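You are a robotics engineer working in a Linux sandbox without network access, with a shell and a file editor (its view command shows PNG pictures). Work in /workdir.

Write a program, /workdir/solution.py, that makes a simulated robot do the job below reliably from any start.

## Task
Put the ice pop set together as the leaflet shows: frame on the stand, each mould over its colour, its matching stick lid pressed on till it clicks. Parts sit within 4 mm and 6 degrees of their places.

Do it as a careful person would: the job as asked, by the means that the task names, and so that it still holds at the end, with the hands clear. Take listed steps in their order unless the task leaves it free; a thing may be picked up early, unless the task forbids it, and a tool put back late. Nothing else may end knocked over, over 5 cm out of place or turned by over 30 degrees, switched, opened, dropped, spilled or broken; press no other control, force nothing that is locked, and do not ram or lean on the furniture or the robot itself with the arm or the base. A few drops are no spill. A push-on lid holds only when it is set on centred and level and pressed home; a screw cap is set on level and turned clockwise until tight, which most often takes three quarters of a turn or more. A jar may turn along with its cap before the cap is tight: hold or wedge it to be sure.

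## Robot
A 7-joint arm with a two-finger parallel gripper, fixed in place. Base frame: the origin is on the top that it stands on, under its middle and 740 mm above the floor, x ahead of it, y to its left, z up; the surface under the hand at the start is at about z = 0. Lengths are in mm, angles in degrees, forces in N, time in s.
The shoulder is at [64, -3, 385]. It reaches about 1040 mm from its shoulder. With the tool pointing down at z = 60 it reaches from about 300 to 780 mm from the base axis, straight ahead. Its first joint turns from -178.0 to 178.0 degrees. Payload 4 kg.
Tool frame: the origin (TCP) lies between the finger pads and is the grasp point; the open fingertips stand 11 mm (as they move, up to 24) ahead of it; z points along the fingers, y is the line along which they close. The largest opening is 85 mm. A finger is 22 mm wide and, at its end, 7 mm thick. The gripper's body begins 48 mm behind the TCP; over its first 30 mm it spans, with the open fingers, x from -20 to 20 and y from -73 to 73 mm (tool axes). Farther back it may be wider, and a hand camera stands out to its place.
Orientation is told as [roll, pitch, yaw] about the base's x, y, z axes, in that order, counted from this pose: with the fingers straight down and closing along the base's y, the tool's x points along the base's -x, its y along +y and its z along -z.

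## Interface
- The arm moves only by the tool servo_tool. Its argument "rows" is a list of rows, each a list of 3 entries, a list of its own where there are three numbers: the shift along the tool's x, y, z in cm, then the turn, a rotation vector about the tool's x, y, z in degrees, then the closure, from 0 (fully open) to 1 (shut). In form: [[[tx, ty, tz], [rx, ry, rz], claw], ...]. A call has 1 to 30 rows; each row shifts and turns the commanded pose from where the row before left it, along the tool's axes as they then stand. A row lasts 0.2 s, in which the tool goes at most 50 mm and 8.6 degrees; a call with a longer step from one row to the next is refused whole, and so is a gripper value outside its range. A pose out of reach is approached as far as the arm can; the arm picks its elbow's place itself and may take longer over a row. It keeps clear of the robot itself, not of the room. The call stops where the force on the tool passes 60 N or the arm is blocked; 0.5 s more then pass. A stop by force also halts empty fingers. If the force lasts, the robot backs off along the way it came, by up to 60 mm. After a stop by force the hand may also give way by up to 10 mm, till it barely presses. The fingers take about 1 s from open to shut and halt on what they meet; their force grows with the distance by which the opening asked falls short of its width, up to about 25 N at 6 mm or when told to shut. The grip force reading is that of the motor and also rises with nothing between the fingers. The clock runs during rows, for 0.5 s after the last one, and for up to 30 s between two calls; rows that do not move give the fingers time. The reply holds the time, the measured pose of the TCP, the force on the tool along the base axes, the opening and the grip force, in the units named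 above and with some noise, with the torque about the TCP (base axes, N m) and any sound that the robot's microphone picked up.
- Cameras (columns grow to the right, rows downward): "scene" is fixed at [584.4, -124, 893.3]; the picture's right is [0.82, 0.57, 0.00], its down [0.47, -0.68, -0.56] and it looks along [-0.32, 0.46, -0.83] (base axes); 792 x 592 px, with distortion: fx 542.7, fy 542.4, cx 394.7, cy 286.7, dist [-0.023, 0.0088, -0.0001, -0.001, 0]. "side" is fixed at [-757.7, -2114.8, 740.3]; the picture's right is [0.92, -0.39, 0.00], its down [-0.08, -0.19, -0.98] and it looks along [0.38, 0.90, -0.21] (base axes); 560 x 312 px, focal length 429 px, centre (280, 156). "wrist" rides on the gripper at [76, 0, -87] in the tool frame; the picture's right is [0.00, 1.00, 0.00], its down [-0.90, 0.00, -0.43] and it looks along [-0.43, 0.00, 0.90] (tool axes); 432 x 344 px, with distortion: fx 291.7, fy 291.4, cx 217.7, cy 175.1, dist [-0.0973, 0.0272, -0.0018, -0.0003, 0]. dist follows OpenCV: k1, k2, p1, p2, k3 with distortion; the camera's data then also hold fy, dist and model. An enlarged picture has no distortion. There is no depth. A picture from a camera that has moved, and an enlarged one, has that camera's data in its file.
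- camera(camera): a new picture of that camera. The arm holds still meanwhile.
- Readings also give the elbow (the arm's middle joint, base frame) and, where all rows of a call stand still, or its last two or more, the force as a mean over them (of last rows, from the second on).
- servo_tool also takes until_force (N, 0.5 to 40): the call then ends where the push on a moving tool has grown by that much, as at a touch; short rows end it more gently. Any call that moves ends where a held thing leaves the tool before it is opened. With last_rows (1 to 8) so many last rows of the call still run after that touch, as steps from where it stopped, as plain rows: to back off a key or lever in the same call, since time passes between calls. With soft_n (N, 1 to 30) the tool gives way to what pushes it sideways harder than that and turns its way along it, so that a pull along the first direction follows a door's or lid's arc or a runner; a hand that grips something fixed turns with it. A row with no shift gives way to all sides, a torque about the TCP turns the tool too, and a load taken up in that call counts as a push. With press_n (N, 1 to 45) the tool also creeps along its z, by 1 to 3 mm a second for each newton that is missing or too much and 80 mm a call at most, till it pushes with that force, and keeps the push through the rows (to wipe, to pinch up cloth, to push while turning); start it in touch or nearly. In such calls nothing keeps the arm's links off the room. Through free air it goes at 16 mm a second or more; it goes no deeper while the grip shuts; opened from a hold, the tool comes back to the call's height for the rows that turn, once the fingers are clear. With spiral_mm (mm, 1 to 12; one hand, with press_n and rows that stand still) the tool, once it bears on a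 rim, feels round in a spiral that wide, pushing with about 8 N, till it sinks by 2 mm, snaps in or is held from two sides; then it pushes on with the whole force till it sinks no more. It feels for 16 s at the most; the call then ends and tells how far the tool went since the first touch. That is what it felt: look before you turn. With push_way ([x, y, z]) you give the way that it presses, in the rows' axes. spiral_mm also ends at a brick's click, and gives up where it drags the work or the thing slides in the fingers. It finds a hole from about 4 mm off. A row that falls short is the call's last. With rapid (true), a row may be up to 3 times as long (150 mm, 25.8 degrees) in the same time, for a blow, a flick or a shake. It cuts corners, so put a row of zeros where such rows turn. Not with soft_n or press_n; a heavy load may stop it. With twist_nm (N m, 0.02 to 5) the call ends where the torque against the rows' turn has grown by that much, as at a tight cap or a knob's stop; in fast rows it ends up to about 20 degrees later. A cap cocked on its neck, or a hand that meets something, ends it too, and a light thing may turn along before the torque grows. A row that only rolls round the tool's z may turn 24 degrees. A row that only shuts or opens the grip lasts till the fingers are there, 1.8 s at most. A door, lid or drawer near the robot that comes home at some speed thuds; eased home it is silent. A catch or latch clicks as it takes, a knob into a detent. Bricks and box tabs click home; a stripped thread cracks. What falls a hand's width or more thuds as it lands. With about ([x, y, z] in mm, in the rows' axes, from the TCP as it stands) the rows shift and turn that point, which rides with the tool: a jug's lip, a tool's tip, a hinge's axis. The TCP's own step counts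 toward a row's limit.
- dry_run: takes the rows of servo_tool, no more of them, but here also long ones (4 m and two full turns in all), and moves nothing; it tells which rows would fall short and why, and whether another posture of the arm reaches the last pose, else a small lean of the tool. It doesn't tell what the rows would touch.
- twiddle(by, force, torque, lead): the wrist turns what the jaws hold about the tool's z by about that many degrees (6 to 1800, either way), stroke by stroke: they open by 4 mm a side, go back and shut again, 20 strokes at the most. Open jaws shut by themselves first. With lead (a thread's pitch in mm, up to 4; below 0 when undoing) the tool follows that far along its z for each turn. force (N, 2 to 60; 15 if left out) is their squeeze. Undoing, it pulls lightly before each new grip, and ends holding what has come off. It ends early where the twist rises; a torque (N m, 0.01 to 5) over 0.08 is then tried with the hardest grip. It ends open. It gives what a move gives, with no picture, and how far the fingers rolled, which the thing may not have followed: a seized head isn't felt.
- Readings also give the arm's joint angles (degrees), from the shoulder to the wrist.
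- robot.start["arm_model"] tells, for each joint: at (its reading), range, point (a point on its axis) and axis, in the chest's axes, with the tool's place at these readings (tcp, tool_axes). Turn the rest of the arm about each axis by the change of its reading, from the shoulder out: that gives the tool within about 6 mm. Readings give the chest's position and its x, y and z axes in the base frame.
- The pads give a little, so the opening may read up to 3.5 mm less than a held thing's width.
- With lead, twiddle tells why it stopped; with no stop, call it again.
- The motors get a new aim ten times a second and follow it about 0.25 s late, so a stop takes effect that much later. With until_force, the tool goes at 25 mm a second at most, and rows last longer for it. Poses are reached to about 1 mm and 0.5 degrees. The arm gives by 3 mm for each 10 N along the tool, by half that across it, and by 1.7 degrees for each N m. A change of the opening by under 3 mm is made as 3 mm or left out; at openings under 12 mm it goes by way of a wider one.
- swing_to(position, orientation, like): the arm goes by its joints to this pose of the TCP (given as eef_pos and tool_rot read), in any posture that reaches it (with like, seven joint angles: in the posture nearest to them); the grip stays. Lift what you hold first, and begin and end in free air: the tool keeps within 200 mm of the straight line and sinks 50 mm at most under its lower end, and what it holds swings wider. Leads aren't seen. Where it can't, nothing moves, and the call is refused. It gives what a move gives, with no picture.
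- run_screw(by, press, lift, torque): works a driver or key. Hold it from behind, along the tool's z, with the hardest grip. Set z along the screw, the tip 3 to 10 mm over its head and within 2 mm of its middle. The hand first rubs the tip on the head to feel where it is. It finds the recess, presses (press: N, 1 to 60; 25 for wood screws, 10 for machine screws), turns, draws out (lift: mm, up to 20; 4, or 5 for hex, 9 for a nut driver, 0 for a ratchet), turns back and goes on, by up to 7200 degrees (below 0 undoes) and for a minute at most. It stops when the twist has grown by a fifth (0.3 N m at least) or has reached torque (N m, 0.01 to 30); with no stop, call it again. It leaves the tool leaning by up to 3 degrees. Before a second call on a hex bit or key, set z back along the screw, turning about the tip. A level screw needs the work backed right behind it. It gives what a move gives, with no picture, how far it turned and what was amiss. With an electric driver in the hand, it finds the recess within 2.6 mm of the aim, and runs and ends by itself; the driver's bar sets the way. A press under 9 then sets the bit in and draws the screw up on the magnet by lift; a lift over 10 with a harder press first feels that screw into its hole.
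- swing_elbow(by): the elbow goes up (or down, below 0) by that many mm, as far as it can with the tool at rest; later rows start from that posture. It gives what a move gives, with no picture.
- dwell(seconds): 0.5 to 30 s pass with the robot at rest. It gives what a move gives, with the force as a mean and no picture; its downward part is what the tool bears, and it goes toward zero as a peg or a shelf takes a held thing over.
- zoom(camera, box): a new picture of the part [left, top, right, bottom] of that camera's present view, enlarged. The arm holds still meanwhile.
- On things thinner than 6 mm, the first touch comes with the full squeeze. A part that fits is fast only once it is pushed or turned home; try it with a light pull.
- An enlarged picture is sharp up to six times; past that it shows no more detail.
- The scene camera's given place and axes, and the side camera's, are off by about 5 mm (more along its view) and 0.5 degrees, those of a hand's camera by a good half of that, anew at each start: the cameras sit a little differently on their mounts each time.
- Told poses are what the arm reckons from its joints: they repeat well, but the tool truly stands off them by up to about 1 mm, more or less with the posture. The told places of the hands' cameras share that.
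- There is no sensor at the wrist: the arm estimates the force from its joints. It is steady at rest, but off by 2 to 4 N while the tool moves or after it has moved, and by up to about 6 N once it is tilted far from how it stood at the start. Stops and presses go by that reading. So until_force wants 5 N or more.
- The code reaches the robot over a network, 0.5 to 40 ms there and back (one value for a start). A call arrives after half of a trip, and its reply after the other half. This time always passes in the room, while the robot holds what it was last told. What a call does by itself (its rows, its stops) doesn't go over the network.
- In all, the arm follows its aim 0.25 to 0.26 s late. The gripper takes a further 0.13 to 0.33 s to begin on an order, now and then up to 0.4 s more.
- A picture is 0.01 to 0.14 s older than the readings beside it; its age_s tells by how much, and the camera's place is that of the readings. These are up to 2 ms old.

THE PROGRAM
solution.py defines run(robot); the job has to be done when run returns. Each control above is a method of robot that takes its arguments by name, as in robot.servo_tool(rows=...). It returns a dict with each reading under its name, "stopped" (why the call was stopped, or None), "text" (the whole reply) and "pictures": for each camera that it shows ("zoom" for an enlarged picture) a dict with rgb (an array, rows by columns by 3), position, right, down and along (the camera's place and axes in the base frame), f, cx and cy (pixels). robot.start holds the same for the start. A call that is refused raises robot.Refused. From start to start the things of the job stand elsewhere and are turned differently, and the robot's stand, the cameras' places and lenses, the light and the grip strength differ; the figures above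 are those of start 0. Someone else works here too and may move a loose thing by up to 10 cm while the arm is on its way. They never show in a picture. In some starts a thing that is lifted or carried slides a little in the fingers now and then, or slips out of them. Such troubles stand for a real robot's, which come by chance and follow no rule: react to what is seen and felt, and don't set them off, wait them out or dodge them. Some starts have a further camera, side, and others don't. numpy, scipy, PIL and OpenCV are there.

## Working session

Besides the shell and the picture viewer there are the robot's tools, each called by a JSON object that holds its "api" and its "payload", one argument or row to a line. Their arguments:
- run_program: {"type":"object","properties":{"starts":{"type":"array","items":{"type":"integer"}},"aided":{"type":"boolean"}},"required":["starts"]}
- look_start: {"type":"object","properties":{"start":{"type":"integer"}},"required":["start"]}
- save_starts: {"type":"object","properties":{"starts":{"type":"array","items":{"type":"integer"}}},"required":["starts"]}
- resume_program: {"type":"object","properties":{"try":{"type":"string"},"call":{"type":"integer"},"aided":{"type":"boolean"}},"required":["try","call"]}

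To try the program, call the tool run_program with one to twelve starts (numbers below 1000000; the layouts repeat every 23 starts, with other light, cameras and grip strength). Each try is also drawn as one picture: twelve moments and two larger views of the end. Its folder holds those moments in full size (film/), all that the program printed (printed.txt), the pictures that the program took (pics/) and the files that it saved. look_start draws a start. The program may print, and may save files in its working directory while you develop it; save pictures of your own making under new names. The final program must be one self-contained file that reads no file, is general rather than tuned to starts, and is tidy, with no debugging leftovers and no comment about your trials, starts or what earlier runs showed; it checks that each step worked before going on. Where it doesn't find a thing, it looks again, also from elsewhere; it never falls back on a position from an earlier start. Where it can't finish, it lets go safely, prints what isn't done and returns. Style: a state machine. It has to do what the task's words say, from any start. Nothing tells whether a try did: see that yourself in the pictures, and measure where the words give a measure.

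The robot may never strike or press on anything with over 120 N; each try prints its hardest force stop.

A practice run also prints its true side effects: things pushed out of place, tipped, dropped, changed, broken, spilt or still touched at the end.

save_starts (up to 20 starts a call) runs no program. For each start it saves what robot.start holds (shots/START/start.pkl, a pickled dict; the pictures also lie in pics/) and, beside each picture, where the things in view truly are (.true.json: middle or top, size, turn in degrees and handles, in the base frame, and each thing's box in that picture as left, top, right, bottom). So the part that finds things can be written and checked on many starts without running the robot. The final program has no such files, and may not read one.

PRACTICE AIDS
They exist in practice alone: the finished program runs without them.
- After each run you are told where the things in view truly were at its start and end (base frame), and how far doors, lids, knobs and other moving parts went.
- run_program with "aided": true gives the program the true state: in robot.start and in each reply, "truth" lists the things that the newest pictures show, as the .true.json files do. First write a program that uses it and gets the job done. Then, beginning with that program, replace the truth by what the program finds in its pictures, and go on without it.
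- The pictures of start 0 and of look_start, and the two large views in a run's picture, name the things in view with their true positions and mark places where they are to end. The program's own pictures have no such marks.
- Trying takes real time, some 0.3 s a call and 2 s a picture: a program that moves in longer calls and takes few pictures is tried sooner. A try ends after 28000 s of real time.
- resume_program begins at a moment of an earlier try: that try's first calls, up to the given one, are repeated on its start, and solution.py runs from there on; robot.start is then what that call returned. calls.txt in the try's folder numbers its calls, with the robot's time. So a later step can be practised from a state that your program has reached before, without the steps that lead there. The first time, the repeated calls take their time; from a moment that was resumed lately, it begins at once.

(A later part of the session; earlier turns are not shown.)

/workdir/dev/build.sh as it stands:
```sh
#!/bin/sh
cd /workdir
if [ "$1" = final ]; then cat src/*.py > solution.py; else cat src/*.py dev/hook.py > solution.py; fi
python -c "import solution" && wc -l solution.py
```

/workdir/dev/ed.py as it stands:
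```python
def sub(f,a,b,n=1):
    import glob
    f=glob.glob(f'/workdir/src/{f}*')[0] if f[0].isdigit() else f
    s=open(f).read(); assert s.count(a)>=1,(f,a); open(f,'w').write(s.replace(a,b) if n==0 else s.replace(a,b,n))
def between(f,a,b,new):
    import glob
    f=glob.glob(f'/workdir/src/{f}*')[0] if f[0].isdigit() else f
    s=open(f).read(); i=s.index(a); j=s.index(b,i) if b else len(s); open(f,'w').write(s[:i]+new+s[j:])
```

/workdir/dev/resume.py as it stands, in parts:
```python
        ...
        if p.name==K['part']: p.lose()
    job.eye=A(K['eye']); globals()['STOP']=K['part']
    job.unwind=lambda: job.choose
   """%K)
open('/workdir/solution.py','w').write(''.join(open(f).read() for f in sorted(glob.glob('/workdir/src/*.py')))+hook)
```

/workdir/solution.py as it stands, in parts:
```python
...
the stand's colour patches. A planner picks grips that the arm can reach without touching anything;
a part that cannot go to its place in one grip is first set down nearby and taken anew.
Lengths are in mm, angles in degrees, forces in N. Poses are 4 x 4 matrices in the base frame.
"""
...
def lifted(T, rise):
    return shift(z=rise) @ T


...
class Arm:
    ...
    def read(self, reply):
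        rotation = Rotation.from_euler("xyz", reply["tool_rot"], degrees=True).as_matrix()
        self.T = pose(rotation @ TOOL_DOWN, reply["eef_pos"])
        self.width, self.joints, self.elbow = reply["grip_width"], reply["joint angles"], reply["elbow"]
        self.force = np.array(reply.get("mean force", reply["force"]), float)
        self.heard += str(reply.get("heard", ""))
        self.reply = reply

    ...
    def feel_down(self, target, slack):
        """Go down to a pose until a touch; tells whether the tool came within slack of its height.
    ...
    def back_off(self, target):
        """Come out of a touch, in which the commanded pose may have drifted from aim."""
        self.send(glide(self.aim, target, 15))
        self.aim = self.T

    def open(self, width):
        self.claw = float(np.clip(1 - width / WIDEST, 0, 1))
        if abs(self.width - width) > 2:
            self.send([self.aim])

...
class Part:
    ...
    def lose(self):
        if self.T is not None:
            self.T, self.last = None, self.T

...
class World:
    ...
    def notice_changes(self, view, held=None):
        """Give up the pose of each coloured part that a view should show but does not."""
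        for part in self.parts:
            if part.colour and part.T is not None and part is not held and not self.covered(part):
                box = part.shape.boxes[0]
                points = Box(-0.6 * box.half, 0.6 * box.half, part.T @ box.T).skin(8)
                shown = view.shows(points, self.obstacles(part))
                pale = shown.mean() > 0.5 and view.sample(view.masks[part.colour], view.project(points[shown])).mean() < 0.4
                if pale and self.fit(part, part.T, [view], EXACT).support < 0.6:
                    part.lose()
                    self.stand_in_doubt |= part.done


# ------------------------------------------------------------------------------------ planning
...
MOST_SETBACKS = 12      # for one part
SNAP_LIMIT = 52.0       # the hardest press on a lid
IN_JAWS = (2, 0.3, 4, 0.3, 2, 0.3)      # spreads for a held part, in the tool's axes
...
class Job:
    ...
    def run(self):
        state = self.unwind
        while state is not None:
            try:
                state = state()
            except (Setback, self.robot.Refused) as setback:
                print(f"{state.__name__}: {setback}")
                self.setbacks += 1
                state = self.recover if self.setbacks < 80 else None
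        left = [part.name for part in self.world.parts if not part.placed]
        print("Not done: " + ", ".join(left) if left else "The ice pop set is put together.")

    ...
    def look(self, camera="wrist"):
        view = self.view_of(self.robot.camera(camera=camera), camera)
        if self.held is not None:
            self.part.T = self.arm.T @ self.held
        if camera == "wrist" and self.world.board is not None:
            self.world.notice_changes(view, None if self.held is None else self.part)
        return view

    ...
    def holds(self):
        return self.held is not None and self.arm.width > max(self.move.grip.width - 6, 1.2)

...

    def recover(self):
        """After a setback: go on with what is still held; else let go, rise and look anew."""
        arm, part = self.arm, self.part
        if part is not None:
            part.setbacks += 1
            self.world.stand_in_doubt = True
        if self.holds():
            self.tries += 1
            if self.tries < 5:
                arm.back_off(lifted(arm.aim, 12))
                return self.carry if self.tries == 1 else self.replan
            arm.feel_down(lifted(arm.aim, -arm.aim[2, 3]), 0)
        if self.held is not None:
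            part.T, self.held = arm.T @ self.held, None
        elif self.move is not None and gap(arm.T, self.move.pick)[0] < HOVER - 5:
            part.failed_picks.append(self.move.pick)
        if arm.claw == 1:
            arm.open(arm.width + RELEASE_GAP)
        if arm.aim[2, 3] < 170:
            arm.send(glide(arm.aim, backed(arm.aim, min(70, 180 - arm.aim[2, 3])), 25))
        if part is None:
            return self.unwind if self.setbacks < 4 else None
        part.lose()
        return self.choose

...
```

{"api": "resume_program", "payload": {
  "try": "033_start1",
  "call": 725,
  "aided": true
}}

```text
start 1: the program ran to its end; ended at 944 s after 61 calls; force stops 0; side effects: none; picture: runs/036_start1/film.png
truly, at the start (base frame, mm): white frame middle [455.0, 220.0, 34.0], turned -90.0 degrees; red pop mould middle [592.0, 547.0, 11.0], turned 100.0 degrees; orange pop mould middle [277.0, 380.0, 57.0], turned 122.0 degrees; yellow pop mould middle [521.0, 481.0, 57.0], turned 66.0 degrees; green pop mould middle [369.0, 611.0, 57.0], turned -172.0 degrees; blue pop mould middle [339.0, 499.0, 57.0], turned 120.0 degrees; purple pop mould middle [256.0, 600.0, 57.0], turned 110.0 degrees; red stick lid middle [295.0, -100.0, 66.0], turned -90.0 degrees; orange stick lid middle [445.0, -15.0, 66.0], turned -90.0 degrees; yellow stick lid middle [370.0, -15.0, 66.0], turned -90.0 degrees; green stick lid middle [445.0, -100.0, 66.0], turned -90.0 degrees; blue stick lid middle [295.0, -15.0, 66.0], turned -90.0 degrees; purple stick lid middle [370.0, -100.0, 66.0], turned -90.0 degrees; grey prep board middle [350.0, 220.0, 36.0], turned -90.0 degrees; leaflet middle [665.0, 276.0, 133.0], turned -90.0 degrees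; steel stand middle [275.0, 220.0, 43.0], turned -90.0 degrees
truly, at the end (base frame, mm): white frame middle [275.0, 221.0, 72.0], turned -90.0 degrees; red pop mould middle [311.0, 287.0, 65.0], turned 90.0 degrees; orange pop mould middle [311.0, 220.0, 65.0], turned 90.0 degrees; yellow pop mould middle [312.0, 152.0, 65.0], turned 89.0 degrees; green pop mould middle [239.0, 288.0, 65.0], turned -91.0 degrees; blue pop mould middle [240.0, 222.0, 65.0], turned -90.0 degrees; purple pop mould middle [240.0, 153.0, 65.0], turned 90.0 degrees; red stick lid middle [311.0, 287.0, 94.0], turned 90.0 degrees; orange stick lid middle [311.0, 220.0, 94.0], turned 90.0 degrees; yellow stick lid middle [312.0, 152.0, 94.0], turned 90.0 degrees; green stick lid middle [239.0, 288.0, 94.0], turned -90.0 degrees; blue stick lid middle [240.0, 222.0, 94.0], turned -91.0 degrees; purple stick lid middle [240.0, 153.0, 94.0], turned -90.0 degrees; steel stand middle [275.0, 220.0, 43.0], turned -90.0 degrees; grey prep board middle [350.0, 220.0, 36.0], turned -90.0 degrees; leaflet middle [665.0, 276.0, 133.0], turned -90.0 degrees
The ice pop set is put together.
```

```bash
cd /workdir; cut -c1-170 runs/036*/log.txt | head -30; python dev/resume.py 033_start0 484 blue_lid; sed -i "s/globals()\['STOP'\]=K\['part'\]/w.stand_in_doubt=True/" solution.py; python -c "import solution"
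```

```text
shift at set()
      #0 ! twisted [-61.9, 94.7, -137.1, 130.5, -129.4, -88.2, 165.4] [242.9, -378.1, 355.1]
      #2 ! twisted [-76.5, 46.9, -102.1, 84.4, -132.9, -102.9, 132.3] [117.9, -298.0, 676.9]
      #3 ! SWING [-33.0, 8.3, -2.7, 122.0, -13.1, -0.5, 13.6]
#16 892s cpu1 find green lid [517.4 240.6  39.2] y-81.6 t109.0 ERR [ 0.4  0.6 -0.8] 0.4 tilt 108 0.05/1.00 0.06/1.00 0.00/0.00
#17 892s cpu3 plan green lid w26 lean75 open62 c114 final False [239. 288. 115.]
#21 899s cpu0 approach [517.2 240.6  39. ] y-81.8 t109.0 ERR [ 0.2  0.6 -1. ] 0.2 tilt 108 0.95/1.00
#25 904s cpu0 take w25.9 bias [ 0.9  0.2 -0.3  0.  -0.7  0. ] 0.93/0.85
#31 915s cpu3 carry slid [-0.9 -0.1  1.5 -0.   0.7  0. ] [239.8 287.5 174.2] y29.6 t0.6 ERR [ 0.8 -1.5  0.2] -0.4 tilt 1 0.68/0.85 0.25/1.00
#32 919s cpu0 lower left [0.2 0.4 1.1] F [-0.3  0.9  3.4]
#35 921s cpu0 check [239.5 288.8 100.7] y29.3 t0.2 ERR [ 0.5 -1.2 -0.3] -0.7 tilt 0 0.81/0.55
#36 921s cpu0 plan green lid w12 lean0 open34 c13 final True [239. 288. 107.]
#41 926s cpu0 approach [238.8 290.4 100.8] y30.6 t0.2 ERR [-0.2  0.4 -0.2] 0.6 tilt 0 0.83/0.71
#45 931s cpu0 take w11.9 bias [-0.  0.  0.  0.  0.  0.] 0.68/0.17
#51 936s cpu0 carry slid [ 0.1 -0.  -0.5  0.   0.4 -0. ] [239.1 288.7 166.3] y89.8 t0.3 ERR [ 0.1 -0.3 -0.7] -0.2 tilt 0 0.82/0.40
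#52 939s cpu0 lower left [ 0.1 -0.   1.9] F [ 0.6 -2.   1.3]
      #55 !  {'heard': 'snap'} [239.4, 288.6, 136.1] [-0.2, -1.6, 15.7] 11.9
#56 942s cpu0 press 4 calls snap left [-0.5 -0.2  0.8]
#59 944s cpu0 check [239.  287.9  92.9] y89.8 t0.0 ERR [ 0.  -0.1 -1.1] -0.2 tilt 0 0.76/0.86
STOP done
The ice pop set is put together.
dry 4s
```

{"api": "resume_program", "payload": {
  "try": "033_start0",
  "call": 483,
  "aided": true
}}

```text
start 0: the program ran to its end; ended at 648 s after 99 calls; force stops 0; side effects: none; picture: runs/037_start0/film.png
truly, at the start (base frame, mm): white frame middle [455.0, 320.0, 34.0], turned -90.0 degrees; red pop mould middle [327.0, 703.0, 57.0], turned -78.0 degrees; orange pop mould middle [235.0, 512.0, 57.0], turned 136.0 degrees; yellow pop mould middle [415.0, 614.0, 57.0], turned 114.0 degrees; green pop mould middle [448.0, 789.0, 11.0], turned -9.0 degrees; blue pop mould middle [481.0, 707.0, 57.0], turned -123.0 degrees; purple pop mould middle [263.0, 709.0, 57.0], turned -65.0 degrees; red stick lid middle [295.0, 0.0, 66.0], turned -90.0 degrees; orange stick lid middle [445.0, 85.0, 66.0], turned -90.0 degrees; yellow stick lid middle [370.0, 85.0, 66.0], turned -90.0 degrees; green stick lid middle [445.0, 0.0, 66.0], turned -90.0 degrees; blue stick lid middle [295.0, 85.0, 66.0], turned -90.0 degrees; purple stick lid middle [370.0, 0.0, 66.0], turned -90.0 degrees; steel stand middle [275.0, 320.0, 43.0], turned -90.0 degrees; grey prep board middle [350.0, 320.0, 36.0], turned -90.0 degrees; leaflet middle [644.0, 332.0, 133.0], turned -91.0 degrees
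truly, at the end (base frame, mm): white frame middle [276.0, 321.0, 72.0], turned -90.0 degrees; red pop mould middle [312.0, 389.0, 65.0], turned -90.0 degrees; orange pop mould middle [311.0, 321.0, 65.0], turned 91.0 degrees; yellow pop mould middle [310.0, 252.0, 65.0], turned 90.0 degrees; green pop mould middle [240.0, 388.0, 65.0], turned 90.0 degrees; blue pop mould middle [239.0, 321.0, 65.0], turned -90.0 degrees; purple pop mould middle [239.0, 252.0, 65.0], turned -91.0 degrees; red stick lid middle [312.0, 389.0, 94.0], turned -90.0 degrees; orange stick lid middle [311.0, 321.0, 94.0], turned -90.0 degrees; yellow stick lid middle [310.0, 252.0, 94.0], turned -90.0 degrees; green stick lid middle [240.0, 388.0, 94.0], turned -90.0 degrees; blue stick lid middle [239.0, 321.0, 94.0], turned -90.0 degrees; purple stick lid middle [239.0, 252.0, 94.0], turned -90.0 degrees; steel stand middle [275.0, 320.0, 43.0], turned -90.0 degrees; grey prep board middle [350.0, 320.0, 36.0], turned -90.0 degrees; leaflet middle [644.0, 332.0, 133.0], turned -91.0 degrees
The ice pop set is put together.
```

```bash
cd /workdir; cut -c1-170 runs/037*/log.txt | head -70
```

```text
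shift at set()
      #6 gone {'purple lid'}
#6 553s cpu1 review stand [274.6 320.2  22.2  -0.   -0.  -90.2] true [275.0, 320.0, 43.0] frame [274.7 320.2  72.1] y89.9 t0.0 ERR [-0.3 -0.8  0.1] -0.1 tilt 0
      #18 gone {'green lid'}
#18 563s cpu1 find blue lid [249.7 297.7 112.7] y90.5 t9.1 ERR [-0.3  0.7 -0.3] 0.5 tilt 8 0.23/0.80 0.21/0.93 0.15/0.84
      #27 ! MOVED short stadium wall [270.0, -345.0, 37.0] y0.0 t0 -> [270.0, -385.0, 37.0] y0.0 t0
#30 574s cpu1 find green lid [445.2   0.6  65.6] y90.0 t0.1 ERR [ 0.2  0.6 -0.4] -0.0 tilt 0 0.15/1.00 0.82/1.00 0.79/1.00
#39 584s cpu1 find purple lid [239.4 252.5  93.3] y89.2 t0.9 ERR [ 0.4  0.5 -0.7] -0.8 tilt 0 0.81/0.73 0.12/0.76 0.84/0.69
#40 584s cpu2 plan blue lid w12 lean0 open34 c19 final True [239. 321. 107.]
#43 591s cpu0 approach [250.  298.1 112.6] y89.4 t9.1 ERR [ 0.   1.1 -0.4] -0.6 tilt 8 0.77/0.83
#47 596s cpu0 take w11.9 bias [-0.  0.  0.  0.  0.  0.] 0.74/0.24
#53 600s cpu0 carry slid [ 0.5 -0.   0.5  0.  -0.1  0. ] [239.2 321.5 165.8] y90.2 t0.2 ERR [ 0.2  0.5 -0.2] 0.2 tilt 1 0.79/0.30
#54 604s cpu0 lower left [0.4 0.3 1.5] F [-2.   1.5  0.8]
      #58 !  {'heard': 'snap'} [239.8, 322.0, 136.7] [-1.9, -0.2, 20.8] 11.9
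#59 608s cpu0 press 5 calls snap left [-0.4  0.2  0. ]
#62 610s cpu0 check [239.  321.7  93.2] y90.3 t0.0 ERR [-0.   0.7 -0.8] 0.3 tilt 0 0.91/0.87
#63 610s cpu0 plan green lid w12 lean0 open34 c15 final True [240. 390. 107.]
#67 614s cpu0 approach [444.7   0.7  65.7] y90.0 t0.0 ERR [-0.3  0.7 -0.3] 0.0 tilt 0 0.90/1.00
#71 618s cpu0 take w11.9 bias [ 0.2  0.1  1.   0.  -0.1  0. ] 0.90/0.37
#77 625s cpu0 carry slid [ 0.3 -0.2 -0.4 -0.1 -0.1 -0. ] [239.8 389.4 166.6] y89.6 t0.1 ERR [-0.2  0.4 -0.4] -0.4 tilt 0 0.83/0.40
#78 629s cpu0 lower left [ 0.4 -0.2  2.3] F [-1.9  2.8  2.8]
      #82 !  {'heard': 'snap'} [240.9, 389.5, 136.5] [-2.9, 0.8, 20.7] 11.9
#83 632s cpu0 press 5 calls snap left [-0.2 -0.8  1. ]
#86 634s cpu0 check [239.5 388.7  93.2] y88.4 t0.0 ERR [-0.5  0.7 -0.8] -1.6 tilt 0 0.79/0.85
#95 642s cpu2 inspect       frame [275.1 320.5  72.1] y89.9 t0.3 ERR [-0.9 -0.5  0.1] -0.1 tilt 0
      yellow mould [310.5 252.6  64.7] y89.6 t0.0 ERR [ 0.5  0.6 -0.3] -0.4 tilt 0
      orange mould [310.2 321.5  64.7] y89.5 t0.0 ERR [-0.8  0.5 -0.3] -1.5 tilt 0
      red mould [311.7 390.4  64.7] y89.6 t0.0 ERR [-0.3  1.4 -0.3] -0.4 tilt 0
      purple mould [238.7 253.5  64.7] y89.5 t0.0 ERR [-0.3  1.5 -0.3] 0.5 tilt 0
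      blue mould [239.3 321.4  64.7] y90.5 t0.0 ERR [ 0.3  0.4 -0.3] 0.5 tilt 0
      green mould [240.3 389.6  64.7] y-90.6 t0.0 ERR [ 0.3  1.6 -0.3] -0.6 tilt 0
      yellow lid [310.3 251.6  93.9] y89.9 t0.1 ERR [ 0.3 -0.4 -0.1] -0.1 tilt 0
      orange lid [310.7 321.   93.6] y89.1 t0.4 ERR [-0.3 -0.  -0.4] -0.9 tilt 0
      red lid [311.4 389.4  93.1] y89.8 t0.5 ERR [-0.6  0.4 -0.9] -0.2 tilt 0
      purple lid [238.8 252.   93.8] y89.5 t0.9 ERR [-0.2  0.  -0.2] -0.5 tilt 0
      blue lid [238.8 320.9  93.8] y90.3 t0.7 ERR [-0.2 -0.1 -0.2] 0.3 tilt 0
      green lid [239.9 388.2  93.2] y89.1 t0.4 ERR [-0.1  0.2 -0.8] -0.9 tilt 0 0.91 0.89 0.86 0.88 0.81 0.89 0.81
The ice pop set is put together.
dry 6s
```

```bash
cd /workdir; grep -h -A3 "FORCED" runs/033*/log.txt | grep -v "stops so far" | grep -E "FORCED|drag|choose" | cut -c1-130 | head -50; cat src/10_shapes.py
```

```text
      #217 ! FORCED drag green mould [448.  788.4  11.3] y170.5 t89.0 ERR [-0.  -0.6  0.3] -0.5 tilt 89
#226 246s cpu0 drag green mould tool [363. 760.  69.] axis [ 0.29  0.58 -0.76]
#239 262s cpu1 choose green mould [376.8 786.7  10.9] y170.6 t89.0 ERR [-0.2  0.7 -0.1] -0.4 tilt 89 0.85/1.00 0.74/1.00 0.78/1.00
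      #69 ! FORCED drag frame [284.9 227.9  63. ] y90.1 t29.5 ERR [-0.1 -0.1 -0. ] 0.1 tilt 30
#77 89s cpu0 drag frame tool [285. 198. 142.] axis [-0.    0.01 -1.  ]
#90 101s cpu3 choose frame [281.9 227.8  62. ] y90.1 t28.5 ERR [ 0.9 -0.2  0. ] 0.1 tilt 29 0.89/0.98 0.89/0.98 0.34/0.94
      #141 ! FORCED drag yellow mould [437.8 340.4  25.2] y-171.8 t88.9 ERR [-0.2  0.4  0.2] 0.2 tilt 89
#149 169s cpu0 drag yellow mould tool [455. 314. 102.] axis [-0. -0. -1.]
#162 180s cpu1 choose yellow mould [455.8 310.5  25.2] y-171.5 t89.0 ERR [-0.2  0.5  0.2] 0.5 tilt 89 0.90/1.00 0.72/1.00 0.89/1.0
      #347 ! FORCED drag blue mould [294.6 402.5  25.2] y-95.4 t88.9 ERR [0.6 0.5 0.2] 0.6 tilt 89
#355 431s cpu0 drag blue mould tool [221. 402. 102.] axis [ 0.  0. -1.]
#368 444s cpu1 choose blue mould [228.7 402.4  25.2] y-95.7 t89.0 ERR [-0.3  0.4  0.2] 0.3 tilt 89 0.87/1.00 0.72/0.99 0.86/1.00
      #607 ! FORCED drag purple lid [400.9 107.6  32.9] y-144.7 t107.0 ERR [ 0.9 -0.4 -0.1] 0.3 tilt 107
      #740 ! FORCED drag green lid [517.1 240.3  39.5] y-81.6 t108.8 ERR [ 0.1  0.3 -0.5] 0.4 tilt 108
      #88 ! FORCED drag yellow mould [316.4 703.   35.1] y111.9 t89.0 ERR [ 0.4 -0.   0.1] -6.1 tilt 89
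#96 107s cpu0 drag yellow mould tool [384. 720.  85.] axis [ 0.31  0.14 -0.94]
#109 120s cpu1 choose yellow mould [321.  702.   25.2] y-151.3 t89.0 ERR [-0.   0.   0.2] -0.3 tilt 89 0.93/1.00 0.68/1.00 0.92/1.
      #350 ! FORCED drag red lid [410.7 279.2  30.6] y174.3 t94.4 ERR [-0.3 -0.8  0.6] 0.3 tilt 94
#358 418s cpu0 drag red lid tool [444. 282. 110.] axis [-0.  0. -1.]
#371 430s cpu1 choose red lid [440.1 272.6  30.2] y173.8 t93.2 ERR [ 0.1 -0.4  0.2] -0.2 tilt 93 0.18/1.00 0.06/1.00 0.43/0.96
      #108 ! FORCED drag orange mould [543.8 437.6  18.3] y-113.3 t96.4 ERR [ 0.8 -0.4  0.3] -0.3 tilt 98
#116 138s cpu0 drag orange mould tool [512. 463.  88.] axis [-0. -0. -1.]
#129 148s cpu1 choose orange mould [524.7 454.4  10.9] y-112.3 t89.0 ERR [ 0.7  0.4 -0.1] -0.3 tilt 89 0.87/1.00 0.72/1.00 0.86/1.
      #284 ! FORCED drag purple mould [384.5 264.2  19. ] y69.9 t78.9 ERR [ 0.5  0.2 -0. ] -0.1 tilt 80
#292 340s cpu0 drag purple mould tool [359. 288.  92.] axis [-0.  0. -1.]
#305 353s cpu1 choose purple mould [374.  274.5  11. ] y70.3 t89.0 ERR [ 1.  -0.5 -0. ] 0.3 tilt 89 0.88/1.00 0.70/1.00 0.85/1.00
      #167 ! FORCED drag orange mould [196.2 781.4  11.3] y-147.4 t89.0 ERR [1.2 0.4 0.3] -0.4 tilt 89
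#175 222s cpu0 drag orange mould tool [127. 773.  85.] axis [ 0.28  0.2  -0.94]
#188 235s cpu1 choose orange mould [129.7 783.8  11.3] y-147.6 t89.0 ERR [1.7 0.8 0.3] 0.4 tilt 89 0.89/1.00 0.70/1.00 0.89/1.00
      #284 ! FORCED drag blue mould [423.2 790.8  11.3] y174.4 t89.0 ERR [1.2 0.8 0.3] 0.4 tilt 89
#293 377s cpu0 drag blue mould tool [340. 763.  70.] axis [ 0.27  0.58 -0.76]
#306 394s cpu1 choose blue mould [354.5 789.2  11.2] y174.4 t89.0 ERR [1.5 0.2 0.2] 0.4 tilt 89 0.92/1.00 0.75/1.00 0.92/1.00
      #485 ! FORCED drag orange lid [360.4 279.5  42. ] y-124.0 t104.7 ERR [ 0.4 -0.5 -0. ] -2.0 tilt 104
#493 625s cpu0 drag orange lid tool [399. 284. 126.] axis [ 0. -0. -1.]
#506 639s cpu1 choose orange lid [405.9 277.2  43.5] y-174.4 t121.9 ERR [ 0.9 -0.8 -0.5] -0.4 tilt 121 0.15/0.94 0.18/0.94 0.16/0.
# -------------------------------------------------------------------------- shapes of the parts
# Each has its x along its wide side and its z up as it is put together.

SLOTS = [(x, y) for y in (36.0, -36.0) for x in (-68.0, 0.0, 68.0)]
PINS = [(x, y) for x in (-108.0, 108.0) for y in (-52.0, 52.0)]
FRAME_SEAT = 44.0       # the seated frame's top face over the stand's plate
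PIN_TOP = 50.0
MOULD_HEIGHT = 85.0
STICK_LENGTH = 61.0     # from the underside of a lid's flange
PLUG_DEPTH = 8.0
STEP_ORDER = ("yellow", "orange", "red", "purple", "blue", "green")     # as in the leaflet


def rounded(half_x, half_y, radius, z=0.0, steps=5):
    """The corners of a rounded rectangle, anticlockwise."""
    ring = []
    for quarter, (sx, sy) in enumerate(((1, 1), (-1, 1), (-1, -1), (1, -1))):
        for a in np.radians(90 * quarter + np.linspace(0, 90, steps)):
            ring.append((sx * (half_x - radius) + radius * math.cos(a),
                         sy * (half_y - radius) + radius * math.sin(a), z))
    return np.array(ring)


def rounded_block(half_x, half_y, low, high, radius):
    rings = []
    for a in np.radians((0, 45, 90)):
        inset, rise = radius * (1 - math.cos(a)), radius * (1 - math.sin(a))
        for z in (low + rise, high - rise):
            rings.append(rounded(half_x - inset, half_y - inset, radius - inset, z, 3))
    return np.unique(np.vstack(rings).round(3), axis=0)


def along_ring(ring, spacing):
    """Evenly spaced points on a closed polygon, and the polygon's direction at each."""
    closed = np.vstack([ring, ring[:1]])
    run = np.r_[0, np.cumsum(np.linalg.norm(np.diff(closed, axis=0), axis=1))]
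    at = np.linspace(0, run[-1], max(8, int(run[-1] / spacing)), endpoint=False) + 0.01
    side = np.searchsorted(run, at) - 1
    way = unit(closed[side + 1] - closed[side])
    return closed[side] + way * (at - run[side])[:, None], way


def rims(rings, spacing, hole):
    """Edges of a flat face that looks along z: points, and the way off the face at each."""
    points, ways = (np.vstack(v) for v in zip(*(along_ring(ring, spacing) for ring in rings)))
    return points, np.cross(ways, UP) * (-1 if hole else 1)


def sharp_rims(edges, eye):
    """Those edges of a face whose wall is turned away from the eye, so that they show sharply."""
    points, off = edges
    sight = unit(eye - points)
    keep = ((sight * off).sum(axis=1) < 0.03) & (sight[:, 2] > 0.25)
    return points[keep], np.cross(UP, off[keep]), off[keep]


class Stand:
    """Its origin is the middle of the plate's top. What is fitted are the six colour patches."""
    centre = np.zeros(3)
    posts = [Box((x - 7, y - 7, 0), (x + 7, y + 7, 38)) for x, y in PINS]
    pins = [Box((x - 3.5, y - 3.5, 38), (x + 3.5, y + 3.5, PIN_TOP)) for x, y in PINS]
    plate = Box((-120, -65, -8), (120, 65, 0))

    def __init__(self, slots):
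        self.slots = slots
        around = np.linspace(0, 2 * math.pi, 40, endpoint=False)
        c, s = np.cos(around), np.sin(around)
        patch = np.c_[26 * c, 16 * s, 0 * c] / ((c ** 4 + s ** 4) ** 0.25)[:, None]
        self.patches = {colour: rims([patch + (*at, 0)], 5, False) for colour, at in slots.items()}

    def outlines(self, eye, spacing, colour):
        return [(points, np.cross(UP, off), off, patch) for patch, (points, off) in self.patches.items()]


class Leaflet:
    """The leaning card. Its origin is the middle of its front edge; x points to its back."""
    centre = np.zeros(3)
    corners = np.array([[0, 210, 0], [0, -210, 0], [144, -210, 265], [144, 210, 265]], float)
    face = turn(y=-heading((144, 265)))
    boxes = [Box((0, -212, -12), (304, 212, 3), face), Box((0, -212, 0), (195, 212, 4)),
             Box((90, -212, 0), (195, 212, 165))]

    def outlines(self, eye, spacing, colour):
        points, way = along_ring(self.corners, 8.0)
        return [(points, way, np.cross(self.face[:3, 2], way) * -1, None)]


# A part's holds are the ways to take it: the width, a cost, and where the jaws meet it, with y along
# their line and z towards the hand. Its rests are the attitudes in which it can lie. entry is how far
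# above its place it is clear of what receives it.

ACROSS = turn(z=90)


class Frame:
    """Its origin is the middle of the plate's top face."""
    name, entry = "frame", 12.0
    centre = np.zeros(3)
    handle = Box((-38, -6, 0), (38, 6, 18))
    boxes = ([Box((-118, a, -6), (118, b, 0)) for a, b in ((-62, -48), (-24, 24), (48, 62))]
             + [Box((a, -62, -6), (b, 62, 0)) for a, b in ((-118, -90), (-46, -22), (22, 46), (90, 118))] + [handle])
    skin = np.vstack([Box((-118, -62, -6), (118, 62, 0)).skin(9), handle.skin(9)])
    edges = [np.vstack(v) for v in zip(
        rims([rounded(22.25, 12.25, 5.2) + (x, y, 0) for x, y in SLOTS], 3.5, True),
        rims([rounded(4.25, 4.25, 4.24) + (x, y, 0) for x, y in PINS], 3.0, True),
        rims([rounded(118, 62, 0.5)], 6.0, False))]
    holds = [(12, 0, shift(z=13))]
    rests = [np.eye(4)]

    def outlines(self, eye, spacing, colour):
        points, way, off = sharp_rims(self.edges, eye)
        shown = ~self.handle.hides(eye, points)
        return [(points[shown], way[shown], off[shown], None)]


class Solid:
    """A coloured part made of convex pieces, each given by its corner points."""
    pieces = []
    centre = np.zeros(3)

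    def outlines(self, eye, spacing, colour):
        ahead = unit(self.centre - eye)
        across = unit(np.cross(ahead, np.eye(3)[np.abs(ahead).argmin()]))
        axes = np.c_[across, np.cross(ahead, across), ahead]

        def flat(points):
            seen = (points - eye) @ axes
            return (seen[:, :2] / seen[:, 2:] * np.linalg.norm(self.centre - eye)).astype(np.float32)

        rings = [piece[cv2.convexHull(flat(piece), returnPoints=False)[:, 0]] for piece in self.pieces]
        found = []
        for ring in rings:
            points, way = along_ring(ring, spacing)
            keep = np.linalg.norm(np.cross(way, unit(points - eye)), axis=1) > 0.2
            for other in rings:
                if other is not ring:
                    border = flat(other)
                    keep &= np.array([cv2.pointPolygonTest(border, p.tolist(), True) < -0.05 for p in flat(points)])
            found.append((points[keep], way[keep], (points - ring.mean(axis=0))[keep]))
        return [(*(np.vstack(v) for v in zip(*found)), colour)]


class Mould(Solid):
    """Its origin is the middle of its foot."""
    name, entry = "mould", FRAME_SEAT
    centre = np.array([0, 0, MOULD_HEIGHT / 2])
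    pieces = [np.vstack([rounded(18.7, 8.7, 4.5), rounded(20.5, 10.5, 5.5, 2.8), rounded(21.6, 11.75, 6.3, MOULD_HEIGHT)])]
    boxes = [Box((-22, -12, 0), (22, 12, MOULD_HEIGHT))]
    skin = boxes[0].skin(8)
    mouth = rims([rounded(19.1, 9.2, 4.5, MOULD_HEIGHT)], 1.3, True)
    holds = [(24, 0, shift(z=72.5)), (44, 14, ACROSS @ shift(z=72.5)),
             (23, 30, shift(z=45)), (43, 30, ACROSS @ shift(z=45)),
             (22, 36, shift(z=20)), (42, 36, ACROSS @ shift(z=20))]
    holds += [(43, 70, ACROSS @ shift(z=z)) for z in (4, 12, 28, 36, 54, 63, 81)]
    rests = [np.eye(4), turn(x=89), turn(y=89), turn(x=180)]

    def outlines(self, eye, spacing, colour):
        """Seen at a grazing angle the glossy walls lose their colour; then only the near end counts."""
        (points, way, off, _), = super().outlines(eye, spacing, colour)
        near_end = points[:, 2] > MOULD_HEIGHT - 0.5 if eye[2] > 0 else points[:, 2] < 3
        keep = near_end | (np.abs(unit(eye - points)[:, 2]) < 0.82)
        return [(points[keep], way[keep], off[keep], colour), (*sharp_rims(self.mouth, eye), None)]


class Lid(Solid):
    """Its origin is the middle of the flange's underside, which comes to lie on the mould's rim."""
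    name, entry = "lid", STICK_LENGTH
    centre = np.array([0, 0, 5.0])
    pieces = [rounded_block(13, 6, 0, 33, 2.8), rounded_block(24.7, 14.75, -0.5, 3, 1.2),
              rounded_block(18.3, 8.3, -PLUG_DEPTH, 1, 1.4), rounded_block(6, 1.5, -STICK_LENGTH, -6, 1.2)]
    boxes = [Box(piece.min(axis=0), piece.max(axis=0)) for piece in pieces]
    skin = np.vstack([box.skin(7) for box in boxes])
    holds = [(12, 0, shift(z=16)), (26, 12, ACROSS @ shift(z=16)),              # by the handle
             (12, 20, shift(z=24)), (26, 20, ACROSS @ shift(z=21)), (26, 28, ACROSS @ shift(z=26)),
             (30, 60, shift(z=2)), (50, 65, ACROSS @ shift(z=2)),               # round the flange
             (12, 45, ACROSS @ shift(z=-24)), (12, 55, ACROSS @ shift(z=-50)),  # by the stick
             (3, 80, shift(z=-40))]
    holds += [(12, 60, shift(x=x, z=z)) for x in (-8, 8) for z in (14, 24)]     # by the handle's edge
    holds += [(4, 80, turn(z=side) @ shift(y=reach, z=1.25) @ turn(x=-90))      # by the flange's edge
              for side, reach in ((0, 11.75), (90, 21.7), (180, 11.75), (270, 21.7))]
    rests = [np.eye(4), turn(x=107), turn(y=111)]


LEAFLET, FRAME, MOULD, LID = Leaflet(), Frame(), Mould(), Lid()
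```

```bash
cd /workdir; sed -n 56,400p src/20_vision.py
```

```text
    @property
    def T(self):
        return self.told @ self.camera.mount

    @property
    def eye(self):
        return self.T[:3, 3]

    def project(self, points):
        seen = apply(inverse(self.T), points)
        x, y = np.moveaxis(np.clip(seen[..., :2] / np.maximum(seen[..., 2:], 1e-3), -3, 3), -1, 0)
        k1, k2, p1, p2, k3 = self.dist
        r2 = x * x + y * y
        bend = 1 + r2 * (k1 + r2 * (k2 + r2 * k3))
        return np.stack([x * bend + 2 * p1 * x * y + p2 * (r2 + 2 * x * x),
                         y * bend + p1 * (r2 + 2 * y * y) + 2 * p2 * x * y], axis=-1) * self.focal + self.middle

    def ray(self, pixel):
        flat = ((np.asarray(pixel, float) - self.middle) / self.focal).reshape(1, 1, 2)
        return unit(self.T[:3, :3] @ np.r_[cv2.undistortPoints(flat, np.eye(3), self.dist).ravel(), 1])

    def on_level(self, pixel, z):
        """Where a pixel's ray meets the height z, or None."""
        ray = self.ray(pixel)
        return self.eye + ray * (z - self.eye[2]) / ray[2] if ray[2] < -0.15 and self.eye[2] > z else None

    def inside(self, pixels, border=0):
        return ((pixels >= border) & (pixels <= self.size - 1 - border)).all(axis=-1)

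    def shows(self, points, screens=(), border=4):
        """Which points lie in the picture with nothing known in front of them."""
        return self.inside(self.project(points), border) & ~hidden_by([*self.screens, *screens], self.eye, points)

    def scale(self, point):
        """Pixels per mm at a point."""
        return self.focal[0] / max(30.0, (point - self.eye) @ self.T[:3, 2])

    @staticmethod
    def sample(image, pixels):
        grid = np.asarray(pixels, np.float32)
        flat = grid if grid.ndim == 3 else grid[None]
        values = cv2.remap(image, flat[..., 0], flat[..., 1], cv2.INTER_LINEAR, borderMode=cv2.BORDER_REPLICATE)
        return values if grid.ndim == 3 else values[0]

    def paint(self, pieces, grow=0):
        """The mask of convex pieces, each given by its corner points."""
        mask = np.zeros(self.rgb.shape[:2], np.uint8)
        for corners in pieces:
            if (apply(inverse(self.T), corners)[:, 2] > 20).all():
                hull = cv2.convexHull(np.round(self.project(corners) * 8).astype(np.int32))
                cv2.fillConvexPoly(mask, hull, 1, shift=3)
        return cv2.dilate(mask, np.ones((2 * grow + 1,) * 2, np.uint8)) if grow else mask

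    def blobs(self, mask, least=12):
        """Middle and area of each patch in a mask, the largest first."""
        tidy = cv2.morphologyEx(mask.astype(np.uint8), cv2.MORPH_OPEN, np.ones((3, 3), np.uint8))
        _, _, stats, middles = cv2.connectedComponentsWithStats(tidy)
        found = [(middle, area) for middle, area in zip(middles[1:], stats[1:, cv2.CC_STAT_AREA]) if area >= least]
        return sorted(found, key=lambda blob: -blob[1])

    def find_edges(self, pixels, normals, reach, colour):
        """Along each normal, where the colour ends or, with no colour, where it gets darker."""
        offsets = np.arange(-math.ceil(reach) - 5, math.ceil(reach) + 5.1, 0.5)
        grid = pixels[:, None] + offsets[None, :, None] * normals[:, None]
        rgb = self.sample(self.rgb, grid)
        signal = self.sample(self.masks[colour], grid) if colour else np.log(rgb.mean(axis=2) + 12)
        total = np.cumsum(signal, axis=1)
        places = np.arange(9, len(offsets) - 9)
        drop = (total[:, places - 1] - total[:, places - 5] - total[:, places + 4] + total[:, places]) / 4
        best = (np.minimum(drop, 1) * (1 - 0.25 * np.abs(offsets[places]) / (reach + 1))).argmax(axis=1)
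        rows, at = np.arange(len(pixels)), places[best]
        found = drop[rows, best] > (0.5 if colour else 0.17)
        contrast = rgb[rows, at - 5] - rgb[rows, at + 5]
        if colour:
            contrast -= 0.7 * contrast.mean(axis=1, keepdims=True)
        profile = (rgb * contrast[:, None]).sum(axis=2)
        near = at[:, None] + np.arange(-4, 5)
        slope = profile[rows[:, None], near - 2] - profile[rows[:, None], near + 2]
        peak = slope[:, 1:-1].argmax(axis=1) + 1
        a, b, c = (slope[rows, peak + k] for k in (-1, 0, 1))
        fine = np.clip(0.5 * (a - c) / np.minimum(a - 2 * b + c, -1e-6), -1, 1)
        return pixels + (offsets[at + peak - 4] + 0.5 * fine)[:, None] * normals, found


class Match:
    """A shape's outline as one view should show it, and the edges found near that.

    kin are blocks of the same colour, in front of which the outline cannot be made out.
    """

    def __init__(self, view, shape, T, colour, reach, screens=(), kin=()):
        self.view, self.scale = view, view.scale(apply(T, shape.centre))
        self.total = self.tested = 0
        found = [(np.zeros((0, 3)), np.zeros((0, 2)), np.zeros((0, 2)))]
        for points, way, off, tint in shape.outlines(apply(inverse(T), view.eye), max(2.0, 3 / self.scale), colour):
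            self.total += len(points)
            shown = view.shows(apply(T, points), screens)
            if not shown.any():
                continue
            points, way, off = points[shown], way[shown], unit(off[shown])
            world = apply(T, points)
            pixels = view.project(world)
            normals = unit(view.project(apply(T, points + 0.2 * way)) - pixels) @ [[0, -1], [1, 0]]
            outward = view.project(apply(T, points + 0.2 * off)) - pixels
            normals *= np.where((normals * outward).sum(axis=1) < 0, -1, 1)[:, None]
            edges, good = view.find_edges(pixels, normals, min(25.0, max(1.5, reach * self.scale)), tint)
            blended = np.zeros(len(points), bool)
            if kin and tint:
                blended = hidden_by(kin, view.eye, 3 * world - 2 * view.eye)
                blended &= view.sample(view.masks[tint], pixels + 3.5 * normals) > 0.5
            self.tested += (~blended).sum()
            found.append((points[good & ~blended], normals[good & ~blended], edges[good & ~blended]))
        self.points, self.normals, self.edges = (np.vstack(v) for v in zip(*found))

    def misses(self, T):
        return ((self.view.project(apply(T, self.points)) - self.edges) * self.normals).sum(axis=1)

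    def agreement(self, T):
        """The number of outline points that an edge bears out."""
        return np.exp(-0.5 * self.misses(T) ** 2 / (0.8 ** 2 + (0.5 * self.scale) ** 2)).sum()


def solve(misses, step, spread, slack):
    """Robust least squares for step, held towards zero with the given spread."""
    for _ in range(4):
        miss = misses(step)
        slopes = np.array([(misses(step + 0.01 * e) - miss) / 0.01 for e in np.eye(len(step))]).T
        weight = 0.4 / (1 + (miss / slack) ** 2) ** 2
        step = step - np.linalg.solve((slopes.T * weight) @ slopes + np.diag(1 / spread ** 2),
                                      (slopes.T * weight) @ miss + step / spread ** 2)
    return step


class Fit:
    """The pose near a guess at which a shape agrees best with the views.

    spread tells how far the guess may be off: three shifts and three turns, along axes.
    support is the share of the visible outline that was found, and seen the share that was visible.
    """

    def __init__(self, shape, guess, views, colour, spread, reach=6.0, axes=None, screens=(), kin=()):
        pivot = pose(axes, apply(guess, shape.centre))
        rest = inverse(pivot) @ guess
        step, matches = np.zeros(6), []
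        for span in (reach, reach * 0.6, reach * 0.3, 1.0):
            matches = [Match(view, shape, pivot @ nudge(step) @ rest, colour, span, screens, kin) for view in views]
            slack = np.concatenate([np.full(len(m.points), max(1.2, span * m.scale)) for m in matches])
            if len(slack) >= 8:
                step = solve(lambda s: np.concatenate([m.misses(pivot @ nudge(s) @ rest) for m in matches]),
                             step, np.asarray(spread, float), slack)
        self.T = pivot @ nudge(step) @ rest
        self.points = sum(m.agreement(self.T) for m in matches)
        self.support = self.points / max(12, sum(m.tested for m in matches))
        self.seen = max(m.tested / max(1, m.total) for m in matches)


def merit(fit):
    return fit.points * fit.support ** 3


def calibrate(camera, stand, T, views):
    """Find the hand camera's true place together with the stand's pose."""
    pivot = pose(None, T[:3, 3])
    rest = inverse(pivot) @ T
    spread = np.array([20, 20, 0.5, 0.1, 0.1, 5, 4, 4, 4, 0.3, 0.3, 0.3])
    step = np.zeros(12)

    def placed(s):
        camera.mount = nudge(s[6:])
        return pivot @ nudge(s[:6]) @ rest

    for span in (10, 7, 4, 2, 1):
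        matches = [Match(view, stand, placed(step), None, span) for view in views]
        slack = np.concatenate([np.full(len(m.points), max(1.5, span * m.scale)) for m in matches])
        step = solve(lambda s: np.concatenate([m.misses(placed(s)) for m in matches]), step, spread, slack)
    T = placed(step)
    return T, sum(m.agreement(T) for m in matches) / max(1, sum(m.tested for m in matches))


def find_stand(view, height):
    """The stand's pose and which colour lies in which slot, from six patches on a grid."""
    spots = []
    for colour, mask in view.masks.items():
        for middle, area in view.blobs(mask)[:8]:
            point = view.on_level(middle, height)
            if point is not None and np.linalg.norm(point) < 1100:
                size = area / view.scale(point) ** 2 / abs(view.ray(middle)[2]) * (view.ray(middle) @ view.T[:3, 2])
                if 700 < size < 2400:
                    spots.append((colour, point))
    best = (9.0, None, None)
    for (_, a), (_, b) in itertools.combinations(spots, 2):
        if abs(np.linalg.norm(a - b) - 136) < 12:
            for row in (36, -36):
                T = pose(rotation_of((0, 0, heading(b - a))), (a + b) / 2) @ shift(y=row)
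                errors, slots = [], {}
                for slot in SLOTS:
                    error, colour = min((np.linalg.norm(p - apply(T, (*slot, 0))), c) for c, p in spots)
                    errors.append(error)
                    slots[colour] = slot
                if len(slots) == len(SLOTS) and max(errors) < best[0]:
                    best = (max(errors), T, slots)
    return best[1:]


def frame_guesses(view, height, around, span=420, cell=3.0):
    """Likely poses of the frame lying level: the picture, seen from above, is matched with its pattern."""
    steps = np.arange(-span, span, cell)
    plan = np.stack([*np.meshgrid(around[0] + steps, around[1] + steps), np.full((len(steps),) * 2, height)], axis=-1)
    pixels = view.project(plan)
    pale = view.sample(view.rgb, pixels).min(axis=2)
    pale = np.where(view.inside(pixels), pale, np.median(view.rgb)).astype(np.float32)
    reach = np.arange(-48, 49) * cell
    spots = np.stack([*np.meshgrid(reach, reach), np.zeros((len(reach),) * 2)], axis=-1)
    guesses = []
    for yaw in range(0, 180, 4):
        x, y = np.abs(np.moveaxis(apply(turn(z=-yaw), spots)[..., :2], -1, 0))
        window = (np.abs(y - 36) < 12) & ((x < 22) | (np.abs(x - 68) < 22))
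        white = (x < 118) & (y < 62) & ~window
        border = (x < 127) & (y < 71) & ~white & ~window
        pattern = white / white.sum() - 0.5 * window / window.sum() - 0.5 * border / border.sum()
        scores = cv2.filter2D(pale, -1, pattern.astype(np.float32))
        for _ in range(3):
            _, score, _, (column, row) = cv2.minMaxLoc(scores)
            guesses.append((score, pose(rotation_of((0, 0, yaw)), plan[row, column])))
            cv2.circle(scores, (column, row), 12, -1e3, -1)
    distinct = []
    for _, T in sorted(guesses, key=lambda guess: -guess[0]):
        if all(gap(T, other)[0] > 25 for other in distinct):
            distinct.append(T)
    return distinct[:5]



def find_leaflet(views, around):
    """The leaflet's pose, sought along the edge of the board."""
    fits = [Fit(LEAFLET, around @ shift(y=y), views, None, (10, 12, 0.1, 0.1, 0.1, 2), 14) for y in range(-140, 141, 14)]
    return max(fits, key=lambda fit: fit.points)


class Stain:
    """Where a view shows a colour that none of the known convex pieces accounts for."""

    def __init__(self, view, colour, known):
        self.view = view
        self.open = 1 - view.paint(known + [box.corners() for box in view.screens], 2)
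        self.mask = view.masks[colour].astype(np.uint8) * self.open
        self.blobs = view.blobs(self.mask)[:5]

    def compare(self, shape, poses):
        """For each pose: how well its silhouette overlaps the stain, and the step in pixels onto it."""
        centre = apply(poses[0], shape.centre)
        middle, reach = self.view.project(centre), 75 * self.view.scale(centre)
        low = np.clip(middle - reach, 0, self.view.size - 2).astype(int)
        high = np.clip(middle + reach, low + 2, self.view.size).astype(int)
        mask, free = (image[low[1]:high[1], low[0]:high[0]] for image in (self.mask, self.open))
        stain = cv2.moments(mask, True)
        outlines = [np.round((self.view.project(np.array([apply(T, piece) for T in poses])) - low) * 8).astype(np.int32)
                    for piece in shape.pieces]
        overlaps, steps = np.zeros(len(poses)), np.zeros((len(poses), 2))
        for k in range(len(poses)):
            drawn = np.zeros(mask.shape, np.uint8)
            for corners in outlines:
                cv2.fillConvexPoly(drawn, cv2.convexHull(corners[k]), 1, shift=3)
            drawn &= free
            moments = cv2.moments(drawn, True)
            if min(moments["m00"], stain["m00"]) > 10:
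                overlaps[k] = cv2.countNonZero(drawn & mask) / cv2.countNonZero(drawn | mask)
                steps[k] = [stain[m] / stain["m00"] - moments[m] / moments["m00"] for m in ("m10", "m01")]
        return overlaps, steps


def meeting_points(stains):
    """Places where the rays of two views' blobs meet, those of the largest blobs first."""
    found = []
    for one, other in itertools.combinations(stains, 2):
        for (pixel_a, area_a), (pixel_b, area_b) in itertools.product(one.blobs, other.blobs):
            a, b = one.view.ray(pixel_a), other.view.ray(pixel_b)
            if angle_between(a, b) > 10:
                s, t = np.linalg.lstsq(np.c_[a, -b], other.view.eye - one.view.eye, rcond=None)[0]
                p, q = one.view.eye + s * a, other.view.eye + t * b
                area = min(area_a / one.view.scale(p) ** 2, area_b / other.view.scale(q) ** 2)
                if np.linalg.norm(p - q) < 25 and -25 < p[2] < 170 and 150 < area < 7000:
                    found.append((area / (10 + np.linalg.norm(p - q)), (p + q) / 2))
    distinct = []
    for _, point in sorted(found, key=lambda meeting: -meeting[0]):
        if all(np.linalg.norm(point - other) > 30 for other in distinct):
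            distinct.append(point)
    return distinct[:3]


def silhouette_guesses(shape, stains, centre, attitudes):
    """The few attitudes about a place whose silhouettes suit the stains best."""
    stains = [stain for stain in stains if stain.view.shows(centre[None])[0]] or stains
    poses = [shift(*centre) @ A @ shift(*-shape.centre) for A in attitudes]
    slopes = np.vstack([(stain.view.project(centre + np.eye(3)) - stain.view.project(centre)).T for stain in stains])
    for _ in range(2):
        overlaps, steps = zip(*(stain.compare(shape, poses) for stain in stains))
        moves = np.hstack(steps) @ np.linalg.pinv(slopes, rcond=0.05).T
        poses = [shift(*np.clip(move, -20, 20)) @ T for move, T in zip(moves, poses)]
    distinct = []
    for k in np.argsort(-np.mean(overlaps, axis=0))[:20]:
        if all(min(gap(poses[k], twin)[1] for twin in (T, T @ turn(z=180))) > 25 for T in distinct):
            distinct.append(poses[k])
    return distinct[:5]
```

```bash
cd /workdir; grep -l Traceback runs/0[23]*/log.txt | head; cat > /tmp/e.py <<'E'
exec(open('/workdir/dev/ed.py').read())
sub('00','''a part that cannot go to its place in one grip is first set down nearby and taken anew.
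''','''a part that cannot go to its place in one grip is first set down nearby and taken anew, and one that
no grip can take is drawn into the open. A part that slips out or is moved is looked for again.
''')
sub('60','''SNAP_LIMIT =''','''ALL_SETBACKS = 80       # for the whole job
SNAP_LIMIT =''')
sub('60','''state = self.recover if self.setbacks < 80 else None''','''state = self.recover if self.setbacks < ALL_SETBACKS + 3 else None''')
between('60','''    def recover(self):''','''        if self.held is not None:
            part.T, self.held = arm.T @ self.held, None''','''    def recover(self):
        """After a setback: go on with what is still held, or else start afresh."""
        if self.part is not None:
            self.part.setbacks += 1
            self.world.stand_in_doubt = True
        self.tries += 1
        if self.holds() and self.tries < 5 and self.setbacks < ALL_SETBACKS:
            self.arm.back_off(lifted(self.arm.aim, 12))
            return self.carry if self.tries == 1 else self.replan
        return self.let_go

    def let_go(self):
        """Set down what is held, open the jaws and rise. The part then has to be looked for."""
        arm, part = self.arm, self.part
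        if self.holds():
            arm.feel_down(lifted(arm.aim, -arm.aim[2, 3]), 0)
''')
sub('60','''        part.lose()
        return self.choose

    def replan''','''        part.lose()
        return self.choose if self.setbacks < ALL_SETBACKS else None

    def replan''')
import glob,re
for f in sorted(glob.glob('/workdir/src/*.py')):
    s=open(f).read(); s=re.sub(r'\n{4,}','\n\n\n',s); s=re.sub(r'\n\n\n(    def )',r'\n\n\1',s); open(f,'w').write(s)
E
python /tmp/e.py; dev/build.sh final; awk 'length>120{print FILENAME": "FNR": "$0}' src/*.py; python -m pyflakes solution.py; python -m pycodestyle --max-line-length=120 solution.py | head; grep -n -B3 -A2 "^# ----" solution.py
```

```text
1864 solution.py
src/10_shapes.py: 147:     pieces = [np.vstack([rounded(18.7, 8.7, 4.5), rounded(20.5, 10.5, 5.5, 2.8), rounded(21.6, 11.75, 6.3, MOULD_HEIGHT)])]
src/20_vision.py: 290:     fits = [Fit(LEAFLET, around @ shift(y=y), views, None, (10, 12, 0.1, 0.1, 0.1, 2), 14) for y in range(-140, 141, 14)]
src/40_world.py: 164:             guesses = [T for z in ((28, 66, 46) if anyhow else (28,)) for T in frame_guesses(views[0], z, self.board[:3, 3])]
src/40_world.py: 173:             guesses = [T for centre in meeting_points(stains) for T in silhouette_guesses(part.shape, stains, centre, attitudes)]
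src/40_world.py: 177:                 fits = [self.fit(part, guess, views, LOOSE, 4) for guess in (T, T @ shift(z=MOULD_HEIGHT) @ turn(x=180))]
src/40_world.py: 192:             guesses += frame_guesses(view, known[2, 3], known[:3, 3], 270) if framed else find_stand(view, STAND_TOP)[:1]
src/40_world.py: 219:                 pale = shown.mean() > 0.5 and view.sample(view.masks[part.colour], view.project(points[shown])).mean() < 0.4
src/50_plan.py: 184:             found = [(0, T @ turn(z=angle) @ shift(z=PLUG_DEPTH)) for _, T in self.goals for angle in range(45, 136, 15)]
src/50_plan.py: 250:         free = [way for way in ways if clearance(np.vstack([skin + way * k / 4 for k in (1, 2, 3, 4)]), self.obstacles) > 0]
16-import numpy as np
17-from scipy.spatial.transform import Rotation
18-
19:# ------------------------------------------------------------------------------------ geometry
20-
21-UP = np.array([0.0, 0.0, 1.0])
--
153-                    break
154-    return least
155-
156:# -------------------------------------------------------------------------- shapes of the parts
157-# Each has its x along its wide side and its z up as it is put together.
158-
--
338-
339-LEAFLET, FRAME, MOULD, LID = Leaflet(), Frame(), Mould(), Lid()
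340-
341:# -------------------------------------------------------------------------------------- vision
342-
343-# colour: lowest and highest hue, least saturation
--
698-    return distinct[:5]
699-
700-
701:# ------------------------------------------------------------------------ the hand and the arm
702-
703-SHOULDER = np.array([60.0, 0.0, 385.0])
--
914-        return [box.moved(self.T) for box in finger_boxes(self.width)]
915-
916-
917:# ------------------------------------------------------------------------------ what is where
918-
919-BOARD_TOP = 14.0
--
1137-                    self.stand_in_doubt |= part.done
1138-
1139-
1140:# ------------------------------------------------------------------------------------ planning
1141-
1142-HOVER = 45.0            # the hand stops this far above a grip to look again
--
1392-                return T, shift(*way) @ T
1393-        return None
1394-
1395:# --------------------------------------------------------------------------- the state machine
1396-
1397-MOST_SETBACKS = 12      # for one part
python3.13: No module named pyflakes
python3.13: No module named pycodestyle
```

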